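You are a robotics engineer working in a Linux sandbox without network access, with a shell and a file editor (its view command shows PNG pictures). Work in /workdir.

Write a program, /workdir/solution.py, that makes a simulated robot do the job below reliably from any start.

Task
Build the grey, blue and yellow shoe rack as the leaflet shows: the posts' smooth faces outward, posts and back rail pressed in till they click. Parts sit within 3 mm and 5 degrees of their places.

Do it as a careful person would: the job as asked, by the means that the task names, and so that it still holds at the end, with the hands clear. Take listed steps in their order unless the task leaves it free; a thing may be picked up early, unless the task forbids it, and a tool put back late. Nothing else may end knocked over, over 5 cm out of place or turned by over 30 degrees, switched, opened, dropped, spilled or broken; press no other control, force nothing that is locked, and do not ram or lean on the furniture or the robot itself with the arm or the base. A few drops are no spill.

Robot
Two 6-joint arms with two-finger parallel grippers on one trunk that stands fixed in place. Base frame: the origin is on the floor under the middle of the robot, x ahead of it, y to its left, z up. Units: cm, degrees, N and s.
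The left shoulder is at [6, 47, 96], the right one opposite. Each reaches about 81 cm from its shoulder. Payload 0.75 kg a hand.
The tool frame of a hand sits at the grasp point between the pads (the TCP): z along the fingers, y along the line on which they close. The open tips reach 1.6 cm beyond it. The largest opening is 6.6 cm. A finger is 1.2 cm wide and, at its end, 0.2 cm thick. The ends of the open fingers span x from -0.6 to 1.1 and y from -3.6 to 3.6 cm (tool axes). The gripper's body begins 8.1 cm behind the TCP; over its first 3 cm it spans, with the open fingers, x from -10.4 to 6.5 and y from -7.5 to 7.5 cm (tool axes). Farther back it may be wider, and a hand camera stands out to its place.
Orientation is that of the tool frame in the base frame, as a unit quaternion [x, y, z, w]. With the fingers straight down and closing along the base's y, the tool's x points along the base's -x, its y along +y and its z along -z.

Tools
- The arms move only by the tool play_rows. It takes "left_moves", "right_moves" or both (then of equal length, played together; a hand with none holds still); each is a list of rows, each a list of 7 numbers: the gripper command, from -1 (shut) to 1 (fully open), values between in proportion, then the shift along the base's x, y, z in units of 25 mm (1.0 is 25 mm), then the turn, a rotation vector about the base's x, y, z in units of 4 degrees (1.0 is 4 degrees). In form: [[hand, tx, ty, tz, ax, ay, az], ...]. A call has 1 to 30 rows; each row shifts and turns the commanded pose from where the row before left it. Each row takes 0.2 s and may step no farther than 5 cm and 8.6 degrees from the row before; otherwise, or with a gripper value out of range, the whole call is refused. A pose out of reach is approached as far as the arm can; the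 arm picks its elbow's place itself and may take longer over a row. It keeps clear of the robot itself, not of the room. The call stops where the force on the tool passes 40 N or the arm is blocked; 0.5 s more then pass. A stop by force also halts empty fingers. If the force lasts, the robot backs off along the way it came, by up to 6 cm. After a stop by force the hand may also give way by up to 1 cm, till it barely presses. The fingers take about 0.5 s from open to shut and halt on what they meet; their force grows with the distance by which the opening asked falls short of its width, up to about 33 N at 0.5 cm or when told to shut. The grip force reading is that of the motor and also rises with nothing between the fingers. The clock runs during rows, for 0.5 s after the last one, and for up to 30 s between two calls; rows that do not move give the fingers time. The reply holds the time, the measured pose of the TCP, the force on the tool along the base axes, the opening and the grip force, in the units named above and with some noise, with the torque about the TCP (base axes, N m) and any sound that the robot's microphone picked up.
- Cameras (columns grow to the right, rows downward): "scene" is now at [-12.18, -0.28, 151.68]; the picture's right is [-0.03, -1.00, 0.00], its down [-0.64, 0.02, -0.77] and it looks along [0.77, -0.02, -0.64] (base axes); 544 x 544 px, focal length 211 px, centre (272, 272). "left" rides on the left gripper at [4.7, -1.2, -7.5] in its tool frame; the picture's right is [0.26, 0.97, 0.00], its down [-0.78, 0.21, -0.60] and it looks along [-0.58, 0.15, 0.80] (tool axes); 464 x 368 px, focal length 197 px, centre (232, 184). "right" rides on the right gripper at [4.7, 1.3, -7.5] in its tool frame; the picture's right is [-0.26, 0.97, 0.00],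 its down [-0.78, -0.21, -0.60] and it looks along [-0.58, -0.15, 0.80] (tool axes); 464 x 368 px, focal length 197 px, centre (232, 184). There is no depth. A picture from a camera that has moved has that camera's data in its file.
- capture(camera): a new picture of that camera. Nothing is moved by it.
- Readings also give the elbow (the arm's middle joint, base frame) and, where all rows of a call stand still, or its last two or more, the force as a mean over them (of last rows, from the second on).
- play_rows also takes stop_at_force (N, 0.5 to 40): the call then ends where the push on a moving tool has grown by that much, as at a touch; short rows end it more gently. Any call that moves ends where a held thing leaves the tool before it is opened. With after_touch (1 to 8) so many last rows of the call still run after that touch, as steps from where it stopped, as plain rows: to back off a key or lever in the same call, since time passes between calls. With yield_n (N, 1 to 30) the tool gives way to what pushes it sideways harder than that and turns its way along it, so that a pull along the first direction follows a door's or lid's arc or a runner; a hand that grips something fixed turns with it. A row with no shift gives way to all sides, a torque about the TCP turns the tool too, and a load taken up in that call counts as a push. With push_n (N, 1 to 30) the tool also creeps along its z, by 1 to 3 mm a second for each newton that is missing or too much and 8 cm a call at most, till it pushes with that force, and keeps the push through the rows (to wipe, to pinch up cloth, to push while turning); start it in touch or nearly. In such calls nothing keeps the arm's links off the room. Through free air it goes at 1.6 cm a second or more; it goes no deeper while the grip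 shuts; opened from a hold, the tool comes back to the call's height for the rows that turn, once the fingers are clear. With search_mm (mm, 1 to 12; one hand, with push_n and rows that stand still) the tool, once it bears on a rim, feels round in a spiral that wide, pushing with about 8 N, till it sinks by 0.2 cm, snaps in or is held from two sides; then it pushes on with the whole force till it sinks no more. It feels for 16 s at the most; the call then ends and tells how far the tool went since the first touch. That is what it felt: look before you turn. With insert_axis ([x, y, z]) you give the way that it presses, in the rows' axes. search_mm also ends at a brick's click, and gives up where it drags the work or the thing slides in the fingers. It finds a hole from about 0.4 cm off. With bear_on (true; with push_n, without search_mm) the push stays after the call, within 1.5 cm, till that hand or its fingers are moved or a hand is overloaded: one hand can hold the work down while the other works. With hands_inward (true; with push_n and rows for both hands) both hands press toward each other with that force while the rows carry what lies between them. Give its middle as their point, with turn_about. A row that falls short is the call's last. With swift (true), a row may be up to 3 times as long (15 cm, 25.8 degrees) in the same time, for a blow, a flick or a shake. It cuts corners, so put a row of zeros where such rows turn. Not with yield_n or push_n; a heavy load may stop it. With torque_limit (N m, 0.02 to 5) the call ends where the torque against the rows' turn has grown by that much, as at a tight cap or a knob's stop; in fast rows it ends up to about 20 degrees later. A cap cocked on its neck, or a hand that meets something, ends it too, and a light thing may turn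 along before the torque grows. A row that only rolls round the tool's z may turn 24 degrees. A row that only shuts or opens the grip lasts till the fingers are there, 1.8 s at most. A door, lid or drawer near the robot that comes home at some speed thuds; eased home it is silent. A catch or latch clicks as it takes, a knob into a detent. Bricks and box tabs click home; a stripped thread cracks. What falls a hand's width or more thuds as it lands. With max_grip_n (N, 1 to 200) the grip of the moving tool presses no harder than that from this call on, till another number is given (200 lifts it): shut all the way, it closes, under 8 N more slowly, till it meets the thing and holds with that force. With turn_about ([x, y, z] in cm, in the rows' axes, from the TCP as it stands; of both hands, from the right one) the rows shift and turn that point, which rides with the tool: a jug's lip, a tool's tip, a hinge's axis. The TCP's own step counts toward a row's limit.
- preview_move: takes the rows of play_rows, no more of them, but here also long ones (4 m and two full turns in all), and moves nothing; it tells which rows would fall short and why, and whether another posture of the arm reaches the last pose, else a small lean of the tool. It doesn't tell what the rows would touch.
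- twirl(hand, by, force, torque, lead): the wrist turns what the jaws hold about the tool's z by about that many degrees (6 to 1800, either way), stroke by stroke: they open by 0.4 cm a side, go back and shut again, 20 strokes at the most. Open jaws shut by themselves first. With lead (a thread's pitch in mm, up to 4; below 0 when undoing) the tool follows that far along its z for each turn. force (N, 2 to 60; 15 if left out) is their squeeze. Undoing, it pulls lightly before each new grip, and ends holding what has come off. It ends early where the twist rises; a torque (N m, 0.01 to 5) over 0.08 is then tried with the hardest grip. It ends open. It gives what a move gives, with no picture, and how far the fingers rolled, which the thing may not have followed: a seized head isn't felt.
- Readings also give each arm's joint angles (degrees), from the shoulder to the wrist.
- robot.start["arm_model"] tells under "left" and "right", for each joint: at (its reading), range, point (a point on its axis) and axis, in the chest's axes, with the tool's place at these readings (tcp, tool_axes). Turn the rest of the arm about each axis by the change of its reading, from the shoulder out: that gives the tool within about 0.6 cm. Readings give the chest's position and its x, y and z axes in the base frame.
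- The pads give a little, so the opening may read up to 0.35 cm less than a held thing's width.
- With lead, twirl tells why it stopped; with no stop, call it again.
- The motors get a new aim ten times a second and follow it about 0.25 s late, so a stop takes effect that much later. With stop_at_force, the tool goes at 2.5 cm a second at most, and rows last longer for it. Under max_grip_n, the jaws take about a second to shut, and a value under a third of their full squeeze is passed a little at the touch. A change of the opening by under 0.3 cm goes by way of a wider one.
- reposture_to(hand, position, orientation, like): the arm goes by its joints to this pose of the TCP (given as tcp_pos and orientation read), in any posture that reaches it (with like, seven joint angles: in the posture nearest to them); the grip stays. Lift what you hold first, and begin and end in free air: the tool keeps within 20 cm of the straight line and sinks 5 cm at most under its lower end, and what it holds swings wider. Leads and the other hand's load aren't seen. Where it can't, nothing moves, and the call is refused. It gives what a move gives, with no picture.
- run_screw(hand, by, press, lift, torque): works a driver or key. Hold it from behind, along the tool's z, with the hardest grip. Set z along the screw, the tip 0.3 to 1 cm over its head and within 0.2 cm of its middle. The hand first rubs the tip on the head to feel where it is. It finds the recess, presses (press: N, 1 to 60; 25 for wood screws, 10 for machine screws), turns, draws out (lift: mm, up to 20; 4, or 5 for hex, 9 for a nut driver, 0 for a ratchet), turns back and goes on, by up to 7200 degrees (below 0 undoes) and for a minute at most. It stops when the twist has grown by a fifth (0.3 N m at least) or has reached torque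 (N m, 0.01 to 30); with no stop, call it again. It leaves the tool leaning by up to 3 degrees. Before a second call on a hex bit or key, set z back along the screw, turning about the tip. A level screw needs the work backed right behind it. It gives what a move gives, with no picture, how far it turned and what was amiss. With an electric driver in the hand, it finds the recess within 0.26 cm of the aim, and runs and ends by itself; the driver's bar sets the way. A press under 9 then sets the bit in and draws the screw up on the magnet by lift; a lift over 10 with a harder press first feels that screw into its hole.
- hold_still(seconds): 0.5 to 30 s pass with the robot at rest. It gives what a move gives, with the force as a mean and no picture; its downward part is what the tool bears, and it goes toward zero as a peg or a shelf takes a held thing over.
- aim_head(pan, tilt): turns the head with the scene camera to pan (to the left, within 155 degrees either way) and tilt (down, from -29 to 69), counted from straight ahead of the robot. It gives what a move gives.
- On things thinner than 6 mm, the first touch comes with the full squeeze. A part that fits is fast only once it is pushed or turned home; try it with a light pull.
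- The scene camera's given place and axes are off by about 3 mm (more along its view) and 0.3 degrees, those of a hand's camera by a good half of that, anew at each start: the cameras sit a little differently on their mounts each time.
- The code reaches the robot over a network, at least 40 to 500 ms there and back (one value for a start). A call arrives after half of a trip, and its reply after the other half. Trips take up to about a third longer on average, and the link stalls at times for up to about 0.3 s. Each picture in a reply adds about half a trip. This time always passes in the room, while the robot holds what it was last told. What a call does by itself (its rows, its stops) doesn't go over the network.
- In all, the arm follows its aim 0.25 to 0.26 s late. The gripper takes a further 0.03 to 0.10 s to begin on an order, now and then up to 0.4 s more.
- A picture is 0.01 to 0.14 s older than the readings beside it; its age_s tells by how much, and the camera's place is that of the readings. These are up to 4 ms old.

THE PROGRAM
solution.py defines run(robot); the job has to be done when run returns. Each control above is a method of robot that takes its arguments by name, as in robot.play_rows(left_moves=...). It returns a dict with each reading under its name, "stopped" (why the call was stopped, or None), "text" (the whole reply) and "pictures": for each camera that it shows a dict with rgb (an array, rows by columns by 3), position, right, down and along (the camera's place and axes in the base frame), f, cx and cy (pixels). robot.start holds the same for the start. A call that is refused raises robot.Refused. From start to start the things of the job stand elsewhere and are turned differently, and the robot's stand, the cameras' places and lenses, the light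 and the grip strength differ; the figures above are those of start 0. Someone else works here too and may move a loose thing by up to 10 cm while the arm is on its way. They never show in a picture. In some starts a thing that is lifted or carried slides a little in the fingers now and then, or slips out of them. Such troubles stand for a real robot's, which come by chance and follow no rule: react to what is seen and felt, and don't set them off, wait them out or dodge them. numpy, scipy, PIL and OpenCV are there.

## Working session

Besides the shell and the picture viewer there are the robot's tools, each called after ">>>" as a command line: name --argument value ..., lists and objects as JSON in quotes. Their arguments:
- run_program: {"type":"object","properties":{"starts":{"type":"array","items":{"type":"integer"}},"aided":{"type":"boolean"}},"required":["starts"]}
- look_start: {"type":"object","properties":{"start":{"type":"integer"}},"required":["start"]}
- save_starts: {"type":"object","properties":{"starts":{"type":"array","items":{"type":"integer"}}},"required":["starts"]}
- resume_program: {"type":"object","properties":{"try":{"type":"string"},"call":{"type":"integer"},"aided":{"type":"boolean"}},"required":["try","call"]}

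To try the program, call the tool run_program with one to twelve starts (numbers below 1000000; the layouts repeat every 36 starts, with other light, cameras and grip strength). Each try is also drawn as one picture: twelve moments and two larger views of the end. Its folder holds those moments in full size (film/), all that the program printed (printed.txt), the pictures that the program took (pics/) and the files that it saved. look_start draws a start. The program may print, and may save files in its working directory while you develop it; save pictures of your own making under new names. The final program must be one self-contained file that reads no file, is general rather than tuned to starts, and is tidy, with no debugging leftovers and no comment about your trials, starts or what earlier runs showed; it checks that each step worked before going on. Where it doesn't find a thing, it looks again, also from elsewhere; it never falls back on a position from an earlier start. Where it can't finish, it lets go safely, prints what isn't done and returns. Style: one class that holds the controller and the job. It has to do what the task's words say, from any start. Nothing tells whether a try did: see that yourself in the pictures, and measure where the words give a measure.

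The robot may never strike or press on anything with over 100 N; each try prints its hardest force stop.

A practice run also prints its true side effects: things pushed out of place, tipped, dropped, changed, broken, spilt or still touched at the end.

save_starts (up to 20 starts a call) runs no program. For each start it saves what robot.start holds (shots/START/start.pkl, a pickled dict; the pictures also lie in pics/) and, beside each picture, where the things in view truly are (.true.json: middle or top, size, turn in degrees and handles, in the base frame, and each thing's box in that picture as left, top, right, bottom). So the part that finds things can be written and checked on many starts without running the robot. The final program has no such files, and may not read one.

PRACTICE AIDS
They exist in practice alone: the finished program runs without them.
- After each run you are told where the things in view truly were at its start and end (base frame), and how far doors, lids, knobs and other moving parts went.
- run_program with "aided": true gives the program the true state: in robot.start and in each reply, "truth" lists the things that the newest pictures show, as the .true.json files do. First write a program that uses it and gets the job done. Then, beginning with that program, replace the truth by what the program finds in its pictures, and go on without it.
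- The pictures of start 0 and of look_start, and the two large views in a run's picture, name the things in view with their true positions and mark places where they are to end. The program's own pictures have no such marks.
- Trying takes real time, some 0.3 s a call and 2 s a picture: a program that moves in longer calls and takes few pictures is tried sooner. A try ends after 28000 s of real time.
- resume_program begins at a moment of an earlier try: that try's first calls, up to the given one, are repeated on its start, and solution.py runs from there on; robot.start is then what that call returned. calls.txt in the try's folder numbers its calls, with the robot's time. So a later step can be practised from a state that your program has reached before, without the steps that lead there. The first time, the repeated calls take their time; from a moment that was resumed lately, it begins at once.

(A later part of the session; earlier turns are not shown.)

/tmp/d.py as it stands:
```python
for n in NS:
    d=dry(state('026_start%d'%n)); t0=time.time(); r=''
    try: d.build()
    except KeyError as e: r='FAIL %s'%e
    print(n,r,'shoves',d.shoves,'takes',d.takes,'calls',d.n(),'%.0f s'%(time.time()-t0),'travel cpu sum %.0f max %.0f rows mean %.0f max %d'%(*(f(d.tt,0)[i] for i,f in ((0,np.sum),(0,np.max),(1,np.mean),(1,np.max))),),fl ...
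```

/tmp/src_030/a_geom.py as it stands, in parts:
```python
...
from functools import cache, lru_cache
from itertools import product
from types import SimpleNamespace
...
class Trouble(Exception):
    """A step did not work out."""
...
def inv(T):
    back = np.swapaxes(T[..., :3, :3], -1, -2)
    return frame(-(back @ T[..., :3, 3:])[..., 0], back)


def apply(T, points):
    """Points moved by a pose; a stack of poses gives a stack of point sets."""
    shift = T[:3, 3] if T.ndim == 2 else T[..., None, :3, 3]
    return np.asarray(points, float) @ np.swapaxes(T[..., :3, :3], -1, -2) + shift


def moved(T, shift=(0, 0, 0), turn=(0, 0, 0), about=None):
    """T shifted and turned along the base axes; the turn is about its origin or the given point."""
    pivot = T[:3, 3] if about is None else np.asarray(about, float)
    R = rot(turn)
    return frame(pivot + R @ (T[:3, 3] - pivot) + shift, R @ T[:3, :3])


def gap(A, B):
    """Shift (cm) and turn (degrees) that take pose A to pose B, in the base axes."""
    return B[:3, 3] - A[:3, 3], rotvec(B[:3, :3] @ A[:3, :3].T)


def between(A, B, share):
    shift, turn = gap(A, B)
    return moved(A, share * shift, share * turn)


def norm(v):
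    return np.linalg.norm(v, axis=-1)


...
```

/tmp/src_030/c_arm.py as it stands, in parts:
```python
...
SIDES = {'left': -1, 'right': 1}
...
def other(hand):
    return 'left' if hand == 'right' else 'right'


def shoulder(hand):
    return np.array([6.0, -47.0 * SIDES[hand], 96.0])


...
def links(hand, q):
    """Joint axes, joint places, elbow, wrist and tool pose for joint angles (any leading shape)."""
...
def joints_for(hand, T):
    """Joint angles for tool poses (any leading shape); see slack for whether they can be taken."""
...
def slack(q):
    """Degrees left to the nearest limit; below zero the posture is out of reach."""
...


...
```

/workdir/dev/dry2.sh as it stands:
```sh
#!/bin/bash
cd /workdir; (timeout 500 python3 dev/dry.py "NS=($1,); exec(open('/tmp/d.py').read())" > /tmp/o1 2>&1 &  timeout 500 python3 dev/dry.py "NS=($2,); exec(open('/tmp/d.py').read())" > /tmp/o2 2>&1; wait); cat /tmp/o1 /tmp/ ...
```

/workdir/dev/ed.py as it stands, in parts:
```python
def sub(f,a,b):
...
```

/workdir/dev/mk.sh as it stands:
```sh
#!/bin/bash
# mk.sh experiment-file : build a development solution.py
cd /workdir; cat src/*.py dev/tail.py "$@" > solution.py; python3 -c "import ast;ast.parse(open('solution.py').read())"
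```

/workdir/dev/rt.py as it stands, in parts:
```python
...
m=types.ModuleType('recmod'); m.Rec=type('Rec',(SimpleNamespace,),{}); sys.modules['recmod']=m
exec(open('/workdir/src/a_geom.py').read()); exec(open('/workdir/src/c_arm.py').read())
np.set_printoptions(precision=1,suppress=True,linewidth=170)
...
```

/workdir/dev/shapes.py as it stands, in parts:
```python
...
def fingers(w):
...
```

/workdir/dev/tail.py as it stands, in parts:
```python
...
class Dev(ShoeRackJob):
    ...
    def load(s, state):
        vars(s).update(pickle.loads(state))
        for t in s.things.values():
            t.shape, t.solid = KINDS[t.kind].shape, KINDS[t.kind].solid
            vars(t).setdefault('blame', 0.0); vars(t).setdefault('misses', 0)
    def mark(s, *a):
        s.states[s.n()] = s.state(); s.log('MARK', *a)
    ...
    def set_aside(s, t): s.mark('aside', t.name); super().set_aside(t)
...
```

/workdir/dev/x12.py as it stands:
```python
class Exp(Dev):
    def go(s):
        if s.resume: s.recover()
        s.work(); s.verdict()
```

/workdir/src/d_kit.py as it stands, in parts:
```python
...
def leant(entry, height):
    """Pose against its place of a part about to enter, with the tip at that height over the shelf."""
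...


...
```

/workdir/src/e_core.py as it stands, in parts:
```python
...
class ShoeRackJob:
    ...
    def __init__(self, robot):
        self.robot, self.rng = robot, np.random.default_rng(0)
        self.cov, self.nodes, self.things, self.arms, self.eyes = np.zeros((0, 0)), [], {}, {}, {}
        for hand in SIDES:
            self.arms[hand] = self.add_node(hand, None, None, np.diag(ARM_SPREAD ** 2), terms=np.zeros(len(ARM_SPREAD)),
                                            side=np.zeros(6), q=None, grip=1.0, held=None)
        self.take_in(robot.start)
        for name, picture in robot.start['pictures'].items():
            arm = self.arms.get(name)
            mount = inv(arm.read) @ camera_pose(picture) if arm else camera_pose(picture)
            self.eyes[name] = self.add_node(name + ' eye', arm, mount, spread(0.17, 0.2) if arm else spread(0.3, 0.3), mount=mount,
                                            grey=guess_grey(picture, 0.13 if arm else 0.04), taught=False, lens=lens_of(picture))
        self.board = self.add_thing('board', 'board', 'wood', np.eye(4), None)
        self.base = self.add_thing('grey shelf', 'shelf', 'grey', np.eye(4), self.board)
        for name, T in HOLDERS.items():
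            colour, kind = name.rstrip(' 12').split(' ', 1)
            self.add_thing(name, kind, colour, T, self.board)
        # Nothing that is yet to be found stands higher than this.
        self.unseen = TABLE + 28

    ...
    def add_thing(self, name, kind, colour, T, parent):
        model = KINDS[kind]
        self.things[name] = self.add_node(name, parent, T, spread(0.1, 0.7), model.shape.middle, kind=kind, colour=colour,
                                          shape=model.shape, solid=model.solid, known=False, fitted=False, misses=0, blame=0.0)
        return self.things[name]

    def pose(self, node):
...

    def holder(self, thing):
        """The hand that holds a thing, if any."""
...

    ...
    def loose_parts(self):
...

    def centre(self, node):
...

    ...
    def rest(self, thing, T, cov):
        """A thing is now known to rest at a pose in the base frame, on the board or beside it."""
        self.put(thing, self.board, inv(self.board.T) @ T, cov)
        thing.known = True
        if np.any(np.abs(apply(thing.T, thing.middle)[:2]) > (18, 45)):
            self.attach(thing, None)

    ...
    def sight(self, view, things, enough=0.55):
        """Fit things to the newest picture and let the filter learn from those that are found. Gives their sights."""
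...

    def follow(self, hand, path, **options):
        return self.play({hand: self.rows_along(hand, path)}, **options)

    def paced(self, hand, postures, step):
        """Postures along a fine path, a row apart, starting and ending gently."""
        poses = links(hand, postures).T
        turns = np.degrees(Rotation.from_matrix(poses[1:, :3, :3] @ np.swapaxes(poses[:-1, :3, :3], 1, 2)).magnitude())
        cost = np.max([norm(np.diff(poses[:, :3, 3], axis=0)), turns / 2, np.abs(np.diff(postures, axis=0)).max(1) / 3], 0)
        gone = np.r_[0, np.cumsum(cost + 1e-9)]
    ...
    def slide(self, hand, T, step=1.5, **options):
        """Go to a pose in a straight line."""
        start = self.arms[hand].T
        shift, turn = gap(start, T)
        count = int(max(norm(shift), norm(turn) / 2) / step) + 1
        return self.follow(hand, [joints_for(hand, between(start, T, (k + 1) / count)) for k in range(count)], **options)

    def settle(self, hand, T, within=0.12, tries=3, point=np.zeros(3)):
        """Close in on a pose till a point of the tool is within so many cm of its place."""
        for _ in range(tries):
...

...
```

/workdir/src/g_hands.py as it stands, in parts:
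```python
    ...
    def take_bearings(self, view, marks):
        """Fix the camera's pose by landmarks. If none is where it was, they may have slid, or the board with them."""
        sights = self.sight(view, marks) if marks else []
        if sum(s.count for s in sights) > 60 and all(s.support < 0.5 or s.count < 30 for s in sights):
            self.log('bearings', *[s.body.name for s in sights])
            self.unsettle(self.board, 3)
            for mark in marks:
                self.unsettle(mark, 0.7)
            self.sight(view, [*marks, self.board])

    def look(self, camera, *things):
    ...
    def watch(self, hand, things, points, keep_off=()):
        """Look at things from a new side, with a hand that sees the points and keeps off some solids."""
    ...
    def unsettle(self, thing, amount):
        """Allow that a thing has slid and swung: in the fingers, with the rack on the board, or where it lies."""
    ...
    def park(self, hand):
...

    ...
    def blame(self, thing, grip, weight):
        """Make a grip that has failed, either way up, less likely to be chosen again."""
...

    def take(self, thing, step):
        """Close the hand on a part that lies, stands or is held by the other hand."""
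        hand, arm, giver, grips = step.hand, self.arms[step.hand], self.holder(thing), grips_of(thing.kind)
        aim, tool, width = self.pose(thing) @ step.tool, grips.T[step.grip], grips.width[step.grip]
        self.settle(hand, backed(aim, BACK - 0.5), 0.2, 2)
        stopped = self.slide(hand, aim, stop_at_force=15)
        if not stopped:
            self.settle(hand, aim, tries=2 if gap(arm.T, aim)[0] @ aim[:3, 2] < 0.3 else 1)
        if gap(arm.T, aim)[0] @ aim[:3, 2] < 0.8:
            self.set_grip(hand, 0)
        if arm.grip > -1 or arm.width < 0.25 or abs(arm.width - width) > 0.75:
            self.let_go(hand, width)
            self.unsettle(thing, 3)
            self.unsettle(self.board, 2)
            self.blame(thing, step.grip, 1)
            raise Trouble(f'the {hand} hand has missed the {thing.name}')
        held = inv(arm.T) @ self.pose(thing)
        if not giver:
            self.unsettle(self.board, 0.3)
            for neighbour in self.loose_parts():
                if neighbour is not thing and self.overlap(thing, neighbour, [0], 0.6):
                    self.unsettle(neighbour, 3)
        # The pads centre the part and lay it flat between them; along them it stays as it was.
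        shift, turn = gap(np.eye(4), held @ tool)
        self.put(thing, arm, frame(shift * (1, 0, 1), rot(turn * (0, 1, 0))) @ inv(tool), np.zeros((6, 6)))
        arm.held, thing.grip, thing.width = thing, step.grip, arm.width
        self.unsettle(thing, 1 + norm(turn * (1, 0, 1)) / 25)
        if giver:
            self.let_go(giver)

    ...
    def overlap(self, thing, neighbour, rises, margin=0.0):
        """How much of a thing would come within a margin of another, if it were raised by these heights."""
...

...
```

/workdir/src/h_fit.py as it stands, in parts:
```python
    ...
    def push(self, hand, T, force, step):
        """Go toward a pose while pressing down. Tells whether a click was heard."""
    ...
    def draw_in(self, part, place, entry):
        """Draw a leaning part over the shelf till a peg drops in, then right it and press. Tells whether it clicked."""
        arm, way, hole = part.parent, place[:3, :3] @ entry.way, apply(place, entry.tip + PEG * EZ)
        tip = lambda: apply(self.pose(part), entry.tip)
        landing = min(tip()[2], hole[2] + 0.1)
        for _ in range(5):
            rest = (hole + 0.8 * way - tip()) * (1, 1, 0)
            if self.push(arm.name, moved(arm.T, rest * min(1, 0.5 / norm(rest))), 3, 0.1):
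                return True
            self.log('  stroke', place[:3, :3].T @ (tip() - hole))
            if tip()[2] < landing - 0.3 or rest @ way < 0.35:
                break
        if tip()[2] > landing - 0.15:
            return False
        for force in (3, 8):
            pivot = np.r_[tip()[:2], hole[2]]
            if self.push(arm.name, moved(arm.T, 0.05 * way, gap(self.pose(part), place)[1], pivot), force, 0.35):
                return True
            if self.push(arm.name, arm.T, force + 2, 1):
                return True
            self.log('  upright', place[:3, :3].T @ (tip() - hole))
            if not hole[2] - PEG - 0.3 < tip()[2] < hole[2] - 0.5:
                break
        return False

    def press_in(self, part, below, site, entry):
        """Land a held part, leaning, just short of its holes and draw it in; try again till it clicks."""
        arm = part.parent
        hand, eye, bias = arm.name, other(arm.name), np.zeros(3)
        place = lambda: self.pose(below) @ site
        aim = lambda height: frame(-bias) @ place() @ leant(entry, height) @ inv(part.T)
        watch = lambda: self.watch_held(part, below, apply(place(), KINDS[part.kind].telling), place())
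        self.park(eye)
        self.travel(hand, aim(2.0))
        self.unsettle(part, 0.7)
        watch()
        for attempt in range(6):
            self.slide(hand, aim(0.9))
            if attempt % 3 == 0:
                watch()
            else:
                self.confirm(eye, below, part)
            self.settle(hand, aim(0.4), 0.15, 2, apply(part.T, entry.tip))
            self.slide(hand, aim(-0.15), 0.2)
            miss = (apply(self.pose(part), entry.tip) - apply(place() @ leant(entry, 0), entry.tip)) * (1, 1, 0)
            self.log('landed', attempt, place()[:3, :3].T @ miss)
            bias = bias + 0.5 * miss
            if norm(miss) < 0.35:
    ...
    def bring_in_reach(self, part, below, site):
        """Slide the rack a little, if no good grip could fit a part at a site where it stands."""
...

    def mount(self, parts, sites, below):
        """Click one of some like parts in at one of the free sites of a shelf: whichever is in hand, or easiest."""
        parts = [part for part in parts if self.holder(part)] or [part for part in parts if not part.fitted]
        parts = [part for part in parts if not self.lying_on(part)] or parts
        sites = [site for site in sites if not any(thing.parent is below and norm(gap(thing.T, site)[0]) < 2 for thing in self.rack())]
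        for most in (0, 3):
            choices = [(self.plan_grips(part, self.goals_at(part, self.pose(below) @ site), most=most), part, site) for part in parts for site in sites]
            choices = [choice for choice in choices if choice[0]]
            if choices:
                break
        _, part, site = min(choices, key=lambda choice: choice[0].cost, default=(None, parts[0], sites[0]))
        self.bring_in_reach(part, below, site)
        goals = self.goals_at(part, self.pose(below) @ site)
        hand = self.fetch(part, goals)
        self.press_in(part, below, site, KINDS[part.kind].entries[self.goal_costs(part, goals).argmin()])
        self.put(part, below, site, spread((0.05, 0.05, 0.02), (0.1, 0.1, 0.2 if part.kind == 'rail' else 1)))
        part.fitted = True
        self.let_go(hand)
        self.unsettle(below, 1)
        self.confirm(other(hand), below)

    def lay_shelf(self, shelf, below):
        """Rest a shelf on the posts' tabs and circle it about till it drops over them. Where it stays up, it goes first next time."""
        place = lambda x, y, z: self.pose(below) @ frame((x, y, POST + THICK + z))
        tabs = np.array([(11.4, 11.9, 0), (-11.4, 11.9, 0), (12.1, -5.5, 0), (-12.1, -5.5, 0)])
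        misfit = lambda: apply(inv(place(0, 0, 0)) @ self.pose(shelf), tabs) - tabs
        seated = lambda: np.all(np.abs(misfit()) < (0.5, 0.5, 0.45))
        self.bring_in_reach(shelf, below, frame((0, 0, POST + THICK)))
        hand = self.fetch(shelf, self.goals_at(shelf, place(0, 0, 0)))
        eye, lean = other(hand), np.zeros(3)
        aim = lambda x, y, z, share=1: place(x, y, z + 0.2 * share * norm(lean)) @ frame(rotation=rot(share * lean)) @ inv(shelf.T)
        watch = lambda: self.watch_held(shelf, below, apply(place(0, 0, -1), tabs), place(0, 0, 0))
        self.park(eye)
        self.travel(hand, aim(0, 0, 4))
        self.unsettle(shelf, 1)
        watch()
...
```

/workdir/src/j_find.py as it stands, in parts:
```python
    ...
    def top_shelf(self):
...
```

```bash
cd /workdir && cp -r src /tmp/src_036 && python3 - <<'E'
exec(open('/workdir/dev/ed.py').read())
sub('src/a_geom.py','from itertools import product','from itertools import product, takewhile')
sub('src/e_core.py','''        """Go to a pose in a straight line."""
        start = self.arms[hand].T
        shift, turn = gap(start, T)
        count = int(max(norm(shift), norm(turn) / 2) / step) + 1
        return self.follow(hand, [joints_for(hand, between(start, T, (k + 1) / count)) for k in range(count)], **options)
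''','''        """Go to a pose in a straight line, but not so far that the wrist would straighten and flip."""
        arm = self.arms[hand]
        shift, turn = gap(arm.T, T)
        count = int(max(norm(shift), norm(turn) / 2) / step) + 1
        path = [joints_for(hand, between(arm.T, T, (k + 1) / count)) for k in range(count)]
        return self.follow(hand, list(takewhile(lambda q: q[4] > min(7, arm.q[4]), path)), **options)
''')
sub('src/e_core.py','''    def follow(self, hand, path, **options):
        return''','''    def follow(self, hand, path, **options):
        arm = self.arms[hand]
        if arm.pressed and 'push_n' not in options:
            # Pressing down has left the joints on that side of their friction.
            joints = links(hand, arm.q)
            arm.side = np.clip(arm.side - np.cross(joints.axes, arm.T[:3, 3] - joints.places)[:, 2] / 8, -1, 1)
        arm.pressed = 'push_n' in options
        return''')
sub('src/e_core.py','side=np.zeros(6), q=None, grip=1.0, held=None)','side=np.zeros(6), pressed=False, q=None, grip=1.0, held=None)')
sub('src/e_core.py','known=False, fitted=False, misses=0, blame=0.0)','known=False, fitted=False, suspect=False,\n                                          misses=0, blame=0.0)')
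sub('src/e_core.py','''        thing.known = True
        if np.any''','''        thing.known, thing.suspect = True, False
        if np.any''')
sub('src/g_hands.py','''            self.sight(view, [*marks, self.board])
''','''            sights = self.sight(view, [*marks, self.board])
        for s in sights:
            s.body.suspect |= bool(s.count > 60 and s.support < 0.3)
''')
sub('src/g_hands.py','''                    self.unsettle(neighbour, 3)
''','''                    self.unsettle(neighbour, 3)
                    neighbour.suspect = True
''')
sub('src/h_fit.py','''        for force in (3, 8):
            pivot = np.r_[tip()[:2], hole[2]]
            if self.push(arm.name, moved(arm.T, 0.05 * way, gap(self.pose(part), place)[1], pivot), force, 0.35):
''','''        # If it doesn't click where the hand has got to, the part has swung in the fingers, and the hand goes back over the holes.
        for force, back in ((3, 0), (4, 1)):
            pivot = np.r_[tip()[:2], hole[2]]
            if self.push(arm.name, moved(arm.T, 0.05 * way + back * (hole - pivot), gap(self.pose(part), place)[1], pivot), force, 0.35 - 0.2 * back):
''')
sub('src/h_fit.py','''            if self.push(arm.name, arm.T, force + 2, 1):''','''            if self.push(arm.name, arm.T, 2 * force, 1):''')
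sub('src/h_fit.py','''    def press_in(self, part''','''    def check_reach(self, part, poses):
        """Make sure that the hand can still give a part the poses, as it now sits in the fingers."""
        if slack(joints_for(self.holder(part), np.array(poses) @ inv(part.T))).min() < -2.5:
            self.blame(part, part.grip, 1)
            raise Trouble(f'the {part.name} does not reach its place in this grip')

    def press_in(self, part''')
sub('src/h_fit.py','''        for attempt in range(6):
            self.slide(hand, aim(0.9))
''','''        for attempt in range(6):
            self.check_reach(part, [place(), place() @ leant(entry, 0)])
            self.slide(hand, aim(0.9))
''')
sub('src/h_fit.py','''        for attempt in range(6):
            self.settle(hand, aim(0, 0, 2.3)''','''        for attempt in range(6):
            self.check_reach(shelf, [place(0, 0, 0), place(0, 0, 1.3)])
            self.settle(hand, aim(0, 0, 2.3)''')
sub('src/h_fit.py','''    def mount(self, parts''','''    def clear_rack(self):
        """With empty hands, look again at loose parts that may have been moved, and take off the rack any that lie on it."""
        for part in self.loose_parts():
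            if not any(arm.held for arm in self.arms.values()):
                hand = min(SIDES, key=lambda hand: norm(shoulder(hand) - self.centre(part)))
                if part.suspect:
                    part.suspect = False
                    self.park(other(hand))
                    self.watch(hand, [part], apply(self.pose(part), part.shape.V[::9]))
                if self.overlap(part, self.top_shelf(), (-0.5, -1.5)) > 2:
                    self.set_aside(part)

    def mount(self, parts''')
sub('src/h_fit.py','''        parts = [part for part in parts if self.holder(part)] or''','''        self.clear_rack()
        parts = [part for part in parts if self.holder(part)] or''')
sub('src/h_fit.py','''        self.bring_in_reach(shelf, below, frame''','''        self.clear_rack()
        self.bring_in_reach(shelf, below, frame''')
sub('dev/tail.py',"vars(t).setdefault('misses', 0)\n","vars(t).setdefault('misses', 0); vars(t).setdefault('suspect', False)\n        for a in s.arms.values(): vars(a).setdefault('pressed', False)\n")
E
grep -n "def set_aside" -A3 src/k_base.py | head; ALL=1 W=150 dev/nt.sh 036_start32 548 580;  ALL=1 W=150 dev/nt.sh 036_start12 244 300 | cut -c1-150
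```

```text
30:    def set_aside(self, thing):
31-        """Lay a loose part down on the bare table beyond the board's right end, where it is easy to take again."""
32-        count, spine, spheres = 1500, KINDS[thing.kind].spine[:3, :3], beads(thing.solid, 0.55)
33-        faces = spin(2, 180 * self.rng.integers(2, size=count) + (90 if thing.kind == 'rail' else 0))
== 036_start32
[555] width 0.63
[555] MARK press yellow rail
[562] look right yellow shelf n269 s0.95 (79 0.65) (50 0.78) (77 0.89) d[-0.1, 0.0, -0.1, -0.2, -0.1, 0.0] yellow rail n74 s0.44 d[0.1, -0.3, 0.3, -5.
[563] look right yellow shelf n274 s0.95 (78 0.68) (48 0.82) (73 0.93) d[-0.0, -0.0, -0.0, -0.0, -0.0, -0.0] yellow rail n177 s0.14 d[-0.6, 0.6, -1.8,
[564] look right yellow shelf n274 s0.95 (76 0.70) (49 0.81) (73 0.93) d[-0.0, -0.0, -0.0, 0.0, -0.0, -0.0] yellow rail n196 s0.16 d[-0.8, 0.8, -2.4, 
[564] TROUBLE the yellow rail has shifted in the fingers
[564] MARK recover
[573] inspect 0.9548825571736491 [ 0.3 -0.01 0.83] [-2.12 -0.03 0.5 ]
[573] MARK mount yellow rail
[573] MARK press yellow rail
[577] look right yellow shelf n182 s0.96 (83 0.80) (88 0.97) (38 0.77) d[-0.0, -0.0, -0.1, -0.2, 0.0, 0.1] yellow rail n263 s0.84 d[-0.1, -0.4, 0.2, 0
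[580] look right yellow shelf n139 s0.96 (64 0.69) (31 0.76) (20 0.93) d[0.0, -0.0, 0.0, -0.0, -0.1, 0.0] yellow rail n149 s0.85 d[-0.1, 0.0, 0.0, -0.
== 036_start12
[244] look left grey shelf n108 s0.56 (188 0.64) (84 0.94) d[0.6, 0.5, -0.0, -0.0, 0.1, 0.6]
[244] MARK lay blue shelf
[248] look left blue shelf n200 s0.93 d[0.0, 0.1, 0.0, -0.0, -0.0, -0.2]
[248] take left blue shelf [ 1.5 -11.4 -0.8] [0. 1. 0.] 1.7 at [43. 41. 99.] [-0. 0. -1.]
[252] width 1.65
[253] play left stopped in row 9 (left hand): the held thing left the tool; the commanded pose is now the measured one
[253] TROUBLE the blue shelf has slipped out of the fingers
[253] MARK recover
[260] MARK lay blue shelf
[263] look left blue shelf n205 s0.99 d[0.1, 0.2, -0.1, 0.2, 0.2, -0.6]
[263] take left blue shelf [ 1.5 -11.4 -0.8] [0. 1. 0.] 1.7 at [43. 41. 99.] [-0. 0. -1.]
[267] width 1.68
[269] look left blue shelf n160 s0.99 d[0.2, -0.1, -0.0, -0.6, -1.2, 0.3]
[275] look right blue shelf n197 s1.00 d[0.2, 0.0, -0.2, 0.6, 0.5, 0.1]
[275] take right blue shelf [-10.9 5. -0.8] [ 0.9 -0.4 0. ] 1.7 at [33. -2. 99.] [0.7 0.7 0. ]
[283] width 1.67
[291] look left grey shelf n56 s0.93 (149 0.60) (100 0.72) d[-0.0, 0.1, -0.1, 0.2, 0.0, 0.1] blue shelf n279 s0.87 d[-0.5, -0.1, 0.1, -0.3, 0.8, 5.9]
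[295] look left grey shelf n5 s0.80 (86 0.75) (118 0.76) d[0.2, -0.0, 0.0, 0.0, -0.1, -0.1] blue shelf n342 s0.88 d[0.1, -0.2, 0.1, -0.1, 0.2, 0.1]
[300] look left grey shelf n8 s0.77 (35 0.55) (52 0.83) d[-0.4, 0.0, 0.0, 0.0, -0.0, -0.2] blue shelf n369 s0.90 d[0.2, -0.1, 0.1, 0.3, 0.5, -1.0]
[300] spiral [0. 0. 0.] [1.55 1.6 1.47 1.52] [0.28 0.36]
```

```bash
cd /workdir && dev/mk.sh dev/x12.py && time dev/dry2.sh 29,0 19,11; grep -h -B1 "slipped" runs/0[23][0-9]_*/notes.txt | grep -v '^--' | cut -c1-130 | grep -c slipped; grep -l "slipped" runs/0[23][0-9]_*/notes.txt
```

```text
29  shoves 11 takes 21 calls 327 27 s travel cpu sum 7 max 1 rows mean 28 max 77
0  shoves 23 takes 24 calls 380 16 s travel cpu sum 7 max 1 rows mean 27 max 87
42.8 s
19  shoves 22 takes 22 calls 344 22 s travel cpu sum 6 max 1 rows mean 25 max 52
11  shoves 22 takes 24 calls 374 17 s travel cpu sum 8 max 1 rows mean 28 max 86
39.4 s
3
runs/030_start5/notes.txt
runs/036_start12/notes.txt
real	0m43.571s
user	1m21.357s
sys	0m1.003s
```

```bash
cd /workdir; ls; wc -l src/*.py dev/tail.py dev/x12.py solution.py; ls runs | tail -15; cat dev/mk.sh; cat dev/x12.py
```

```text
dev
pics
runs
shots
solution.py
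src
start0
   210 src/a_geom.py
   341 src/b_see.py
   150 src/c_arm.py
   278 src/d_kit.py
   319 src/e_core.py
   148 src/f_plan.py
   190 src/g_hands.py
   189 src/h_fit.py
   127 src/i_survey.py
   143 src/j_find.py
   302 src/k_base.py
   166 dev/tail.py
     4 dev/x12.py
  2567 solution.py
  5134 total
033_start12
034_start1
035_start12
036_start11
036_start12
036_start19
036_start2
036_start21
036_start25
036_start26
036_start29
036_start32
036_start5
036_start7
036_start9
#!/bin/bash
# mk.sh experiment-file : build a development solution.py
cd /workdir; cat src/*.py dev/tail.py "$@" > solution.py; python3 -c "import ast;ast.parse(open('solution.py').read())"
class Exp(Dev):
    def go(s):
        if s.resume: s.recover()
        s.work(); s.verdict()
```

```bash
cd /workdir; cp solution.py /tmp/sol_prev.py; dev/mk.sh dev/x12.py; cmp solution.py /tmp/sol_prev.py && echo same; cat dev/tail.py
```

```text
same


# ================================================================ development aids
import pickle, time, os, traceback
np.set_printoptions(precision=2, suppress=True, linewidth=170)
cv2.setNumThreads(1)
import sys, types
sys.modules['recmod'] = types.ModuleType('recmod'); sys.modules['recmod'].Rec = Rec; Rec.__module__ = 'recmod'
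CENTRE = {'corner post': (-2.0, 0, 6.49), 'rail': (0, -1.85, 1.53), 'side post': (-0.38, 0, 6.49), 'shelf': (0, 0, -0.85)}
DOWN = np.diag([-1., 1, -1])


class Recorder:
    cap = 950
    def __init__(s, robot):
        s.robot, s.start, s.calls, s.Refused = robot, robot.start, [], robot.Refused
        s.truth = {}; s.alltruth = []; s.note(robot.start)
    def note(s, r):
        if r.get('truth'):
            s.truth = r['truth']
            for t in s.truth:
                if 'centre' in t and not any(t['name'] == u['name'] and norm(np.subtract(t['centre'], u['centre'])) < .3 for u in s.alltruth): s.alltruth.append(t)
    def __getattr__(s, name):
        def call(**k):
            if len(s.calls) >= s.cap: raise KeyError('too many calls')
            r = getattr(s.robot, name)(**k); s.note(r)
            s.calls.append((name, k, {a: ({c: {x: y for x, y in p.items() if x != 'rgb'} for c, p in b.items()} if a == 'pictures' else b) for a, b in r.items()}))
            return r
        return call


def extra(reply):
    return ' | '.join(l for l in reply['text'].split('\n') if not l.startswith(('left_', 'right_', 'chest', 'head pan', 'time_s', 'left joints', 'right joints')))


def draw(v, items, sc=1, gam=0.8):
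    im = (255 * (v.rgb[:, :, ::-1] / 255.) ** gam).astype(np.uint8)
    im[v.free < 0.5] //= 2
    im = cv2.resize(im, None, fx=sc, fy=sc, interpolation=cv2.INTER_CUBIC)
    for body, T, col in items:
        s = outline(v, body, T, 3 / sc); X, uv, n, _ = placed(v, T, s, np.zeros(3))
        p = np.round((uv[s.kind != 1] + 0.5) * sc - 0.5).astype(int); im[p[:, 1], p[:, 0]] = col
    return im


class Dev(ShoeRackJob):
    pics = deep = True
    def __init__(s, robot):
        s.seen = []; s.t0 = time.process_time(); s.view_items = None
        s.states = {}; s.n0 = 0
        if s.resume:
            s.robot, s.rng = Recorder(robot), np.random.default_rng(1); s.n0 = s.resume[1]
            st = pickle.load(open('/workdir/runs/%s/log.pkl' % s.resume[0], 'rb'))['states']; s.load(st[s.n0] if s.n0 in st else st[-s.n0 - 1][2]); s.reply = robot.start
        else: super().__init__(Recorder(robot))
    resume = None
    def state(s):
        keep = {k: v for k, v in vars(s).items() if k not in ('robot', 'rng', 'seen', 't0', 'view_items', 'states', 'n0', 'reply', 'log')}
        heavy = [(n, {k: vars(n).pop(k) for k in ('shape', 'solid', 'picture') if k in vars(n)}) for n in s.nodes]
        out = pickle.dumps(keep)
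        for n, h in heavy: vars(n).update(h)
        return out
    def load(s, state):
        vars(s).update(pickle.loads(state))
        for t in s.things.values():
            t.shape, t.solid = KINDS[t.kind].shape, KINDS[t.kind].solid
            vars(t).setdefault('blame', 0.0); vars(t).setdefault('misses', 0); vars(t).setdefault('suspect', False)
        for a in s.arms.values(): vars(a).setdefault('pressed', False)
    def mark(s, *a):
        s.states[s.n()] = s.state(); s.log('MARK', *a)
    def n(s): return len(s.robot.calls) + s.n0
    def sight(s, view, things, *a, **k):
        out = super().sight(view, things, *a, **k)
        arm = view.eye.parent
        s.seen.append(dict(n=s.n(), cam=view.eye.name.split()[0], T=view.T, post=s.pose(view.eye), mount=view.eye.mount, grey=view.eye.grey,
                           arms={h: (a.q, a.side, a.width, a.held and a.held.name) for h, a in s.arms.items()},
                           sights=[dict(name=x.body.name, T=x.T, expected=x.expected, pivot=x.pivot, info=x.info, pull=x.pull, support=x.support, count=x.count, holes=x.holes) for x in out]))
        if s.pics:
            items = [(x.body, x.T, (0, 0, 255) if x.support >= .55 else (255, 0, 255)) for x in out]
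            s.view_items = items + (s.view_items[1] if s.view_items and s.view_items[0] is view else []); im = draw(view, s.view_items); s.view_items = (view, s.view_items)
            os.makedirs('dbg', exist_ok=True); cv2.imwrite('dbg/%03d.jpg' % s.n(), im, [cv2.IMWRITE_JPEG_QUALITY, 92])
        return out
    def log(s, *a):
        with open('notes.txt', 'a') as f: print('[%d]' % s.n(), *a, file=f)
    def look(s, camera, *things):
        if s.deep: s.states[-s.n() - 1] = (camera, [t.name for t in things], s.state())
        out = super().look(camera, *things)
        s.log('look', camera, *['%s n%d s%.2f %sd%s' % (x.body.name, x.count, x.support, ''.join('(%d %.2f) ' % (y.count, y.support) for y in ys), twist_to(x.expected, x.T, x.pivot).round(1).tolist()) for x, *ys in out])
        s.monitor()
        return out
    def monitor(s):
        tr = [t for t in s.robot.truth if 'centre' in t]; b = [t for t in tr if t['name'] == 'rack parts board']
        if not b: return
        off = np.r_[s.board.T[:2, 3] - b[0]['centre'][:2], s.board.T[2, 3] - 74.9]; last = vars(Dev).get('last') or {}; Dev.last = last
        mine = [(th, apply(s.pose(th), CENTRE[th.kind]) - off) for th in s.things.values() if th.kind != 'board']
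        for t in tr:
            nm = t['name'].replace('back ', '').replace('rack ', ''); c = [(norm(c - t['centre']), th, c) for th, c in mine if th.name.startswith(nm)]
            if not c: continue
            e, th, c = min(c, key=lambda x: x[0])
            if abs(e - last.get(th.name, 0)) > 1.2: last[th.name] = e; s.log('TRUTH', th.name, 'known' if th.known else 'lost', s.holder(th), 'off', (t['centre'] - c).round(1), 'tilt', t.get('tilt'))
    def verdict(s):
        tr = {}
        for name, k, r in s.robot.calls[-12:]:
            for t in r.get('truth') or []:
                if 'centre' in t: tr[t['name'], tuple(np.round(np.array(t['centre']) / 4))] = t
        g = [t for t in tr.values() if t['name'] == 'grey rack shelf']
        if not g: return
        B = upright(*g[0]['centre'], g[0]['yaw']) @ frame((0, 0, THICK / 2)); out = {}
        for th in s.things.values():
            if th.fitted and th is not s.base:
                z = {'grey': 0, 'blue': 1, 'yellow': 2}[th.colour] * (POST + THICK)
                site = frame() if th.kind == 'shelf' else min([corner_site(1), corner_site(-1), side_site(1), side_site(-1), frame((0, DEEP, 0))], key=lambda T: norm(T[:3, 3] - th.T[:3, 3]))
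                c = apply(B @ frame((0, 0, z)) @ site, CENTRE[th.kind]); ts = [t for t in tr.values() if th.name.startswith(t['name'].replace('back ', '').replace('rack ', '')) and norm(c - t['centre']) < 5]
                out[th.name] = '%.2f/%.2f/%s' % (norm((c - ts[-1]['centre'])[:2]), (ts[-1]['centre'] - c)[2], ts[-1].get('tilt')) if ts else '?'
        s.log('VERDICT', *out.values())
    def play(s, moves, **o):
        try: return super().play(moves, **o)
        finally:
            if extra(s.reply) or s.reply['stopped']: s.log('play', *moves, o, extra(s.reply)[:220])
    def take(s, thing, step):
        g = grips_of(thing.kind); T = s.pose(thing) @ step.tool
        s.log('take', step.hand, thing.name, g.T[step.grip][:3, 3].round(1), g.T[step.grip][:3, 2].round(1), g.width[step.grip], 'at', T[:3, 3].round(), T[:3, 2].round(1))
        try: super().take(thing, step)
        finally: s.log('  width', s.arms[step.hand].width)
    def mount(s, parts, *a): s.mark('mount', parts[0].name); s.dump(True); super().mount(parts, *a)
    def lay_shelf(s, shelf, *a): s.mark('lay', shelf.name); super().lay_shelf(shelf, *a)
    def place_base(s): s.mark('base'); super().place_base()
    def set_aside(s, t): s.mark('aside', t.name); super().set_aside(t)
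    def press_in(s, part, *a): s.mark('press', part.name); super().press_in(part, *a)
    def travel(s, hand, T, *a):
        try: super().travel(hand, T, *a)
        except Trouble as e:
            if 'no way' in str(e):
                arm = s.arms[hand]; sol = s.solids([hand, arm.held and arm.held.name]); sol['keep'] = s.keep_out(); sol['table'] = boxes([(25, 120, -110, 110, 0, s.unseen)]); sol['body'] = boxes([(-40, 22, -62, 62, 0, 84), (-40, -4, -18, 18, 84, 165)])
                for q in (arm.q, joints_for(hand, T)):
                    r = {n: room_for(hand, q[None], s.riders(hand), so)[0] for n, so in sol.items()}; s.log('   noway', links(hand, q).T[:3, 3].round(), q.round(), {n: round(float(v), 1) for n, v in r.items() if v < 2.5})
            raise
    def survey(s): super().survey(); s.errors()
    def recover(s): s.mark('recover'); super().recover()
    def snap(s, camera):
        v = super().snap(camera)
        if s.pics: os.makedirs('dbg', exist_ok=True); cv2.imwrite('dbg/%03d.png' % s.n(), v.rgb[:, :, ::-1].astype(np.uint8))
        return v
    def dump(s, quiet=False):
        pickle.dump(dict(calls=s.robot.calls, seen=s.seen, states=s.states, n0=s.n0, things={n: s.pose(t) for n, t in s.things.items()}), open('log.pkl', 'wb'))
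        quiet or print('cpu %.0f s, %d calls, time %.0f' % (time.process_time() - s.t0, s.n(), s.reply['time_s']))
    def errors(s):
        tr = s.robot.alltruth; b = [t for t in tr if t['name'] == 'rack parts board']
        if not b: return
        off = np.r_[s.board.T[:2, 3] - b[0]['centre'][:2], s.board.T[2, 3] - 74.9]
        for th in s.things.values():
            if th.kind in ('corner post', 'rail') and th.known and norm(th.T[:3, 3] - HOLDERS[th.name][:3, 3]) > .5:
                c = apply(s.pose(th), {'corner post': (-2.0, 0, 6.49), 'rail': (0, -1.85, 1.53)}[th.kind]) - off
                t = min([t for t in tr if t['name'].replace('back ', '') in th.name], key=lambda t: norm(c - t['centre']))
                s.log('ERR', th.name, '%.1f tilt %.0f/%d yaw %.0f/%d' % (norm(c - t['centre']), tilt_of(s.pose(th)), t['tilt'], yaw_of(s.pose(th)), t['yaw']))
    def keep(s, views, name='views.pkl'):
        out = [dict(rgb=v.rgb.astype(np.uint8), free=v.free > .5, eye=v.eye.name.split()[0], **{k: getattr(v, k) for k in ('T', 'f', 'centre', 'size', 'screens', 'on_board', 'doubt')}) for v in views]
        pickle.dump(dict(views=out, state=s.state(), truth=s.robot.alltruth), open(name, 'wb'))


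def run(robot):
    job = Exp(robot)
    try:
        job.go()
    except Exception:
        job.log(traceback.format_exc()[-1500:]); print(traceback.format_exc().split('\n')[-2])
    job.dump()
```

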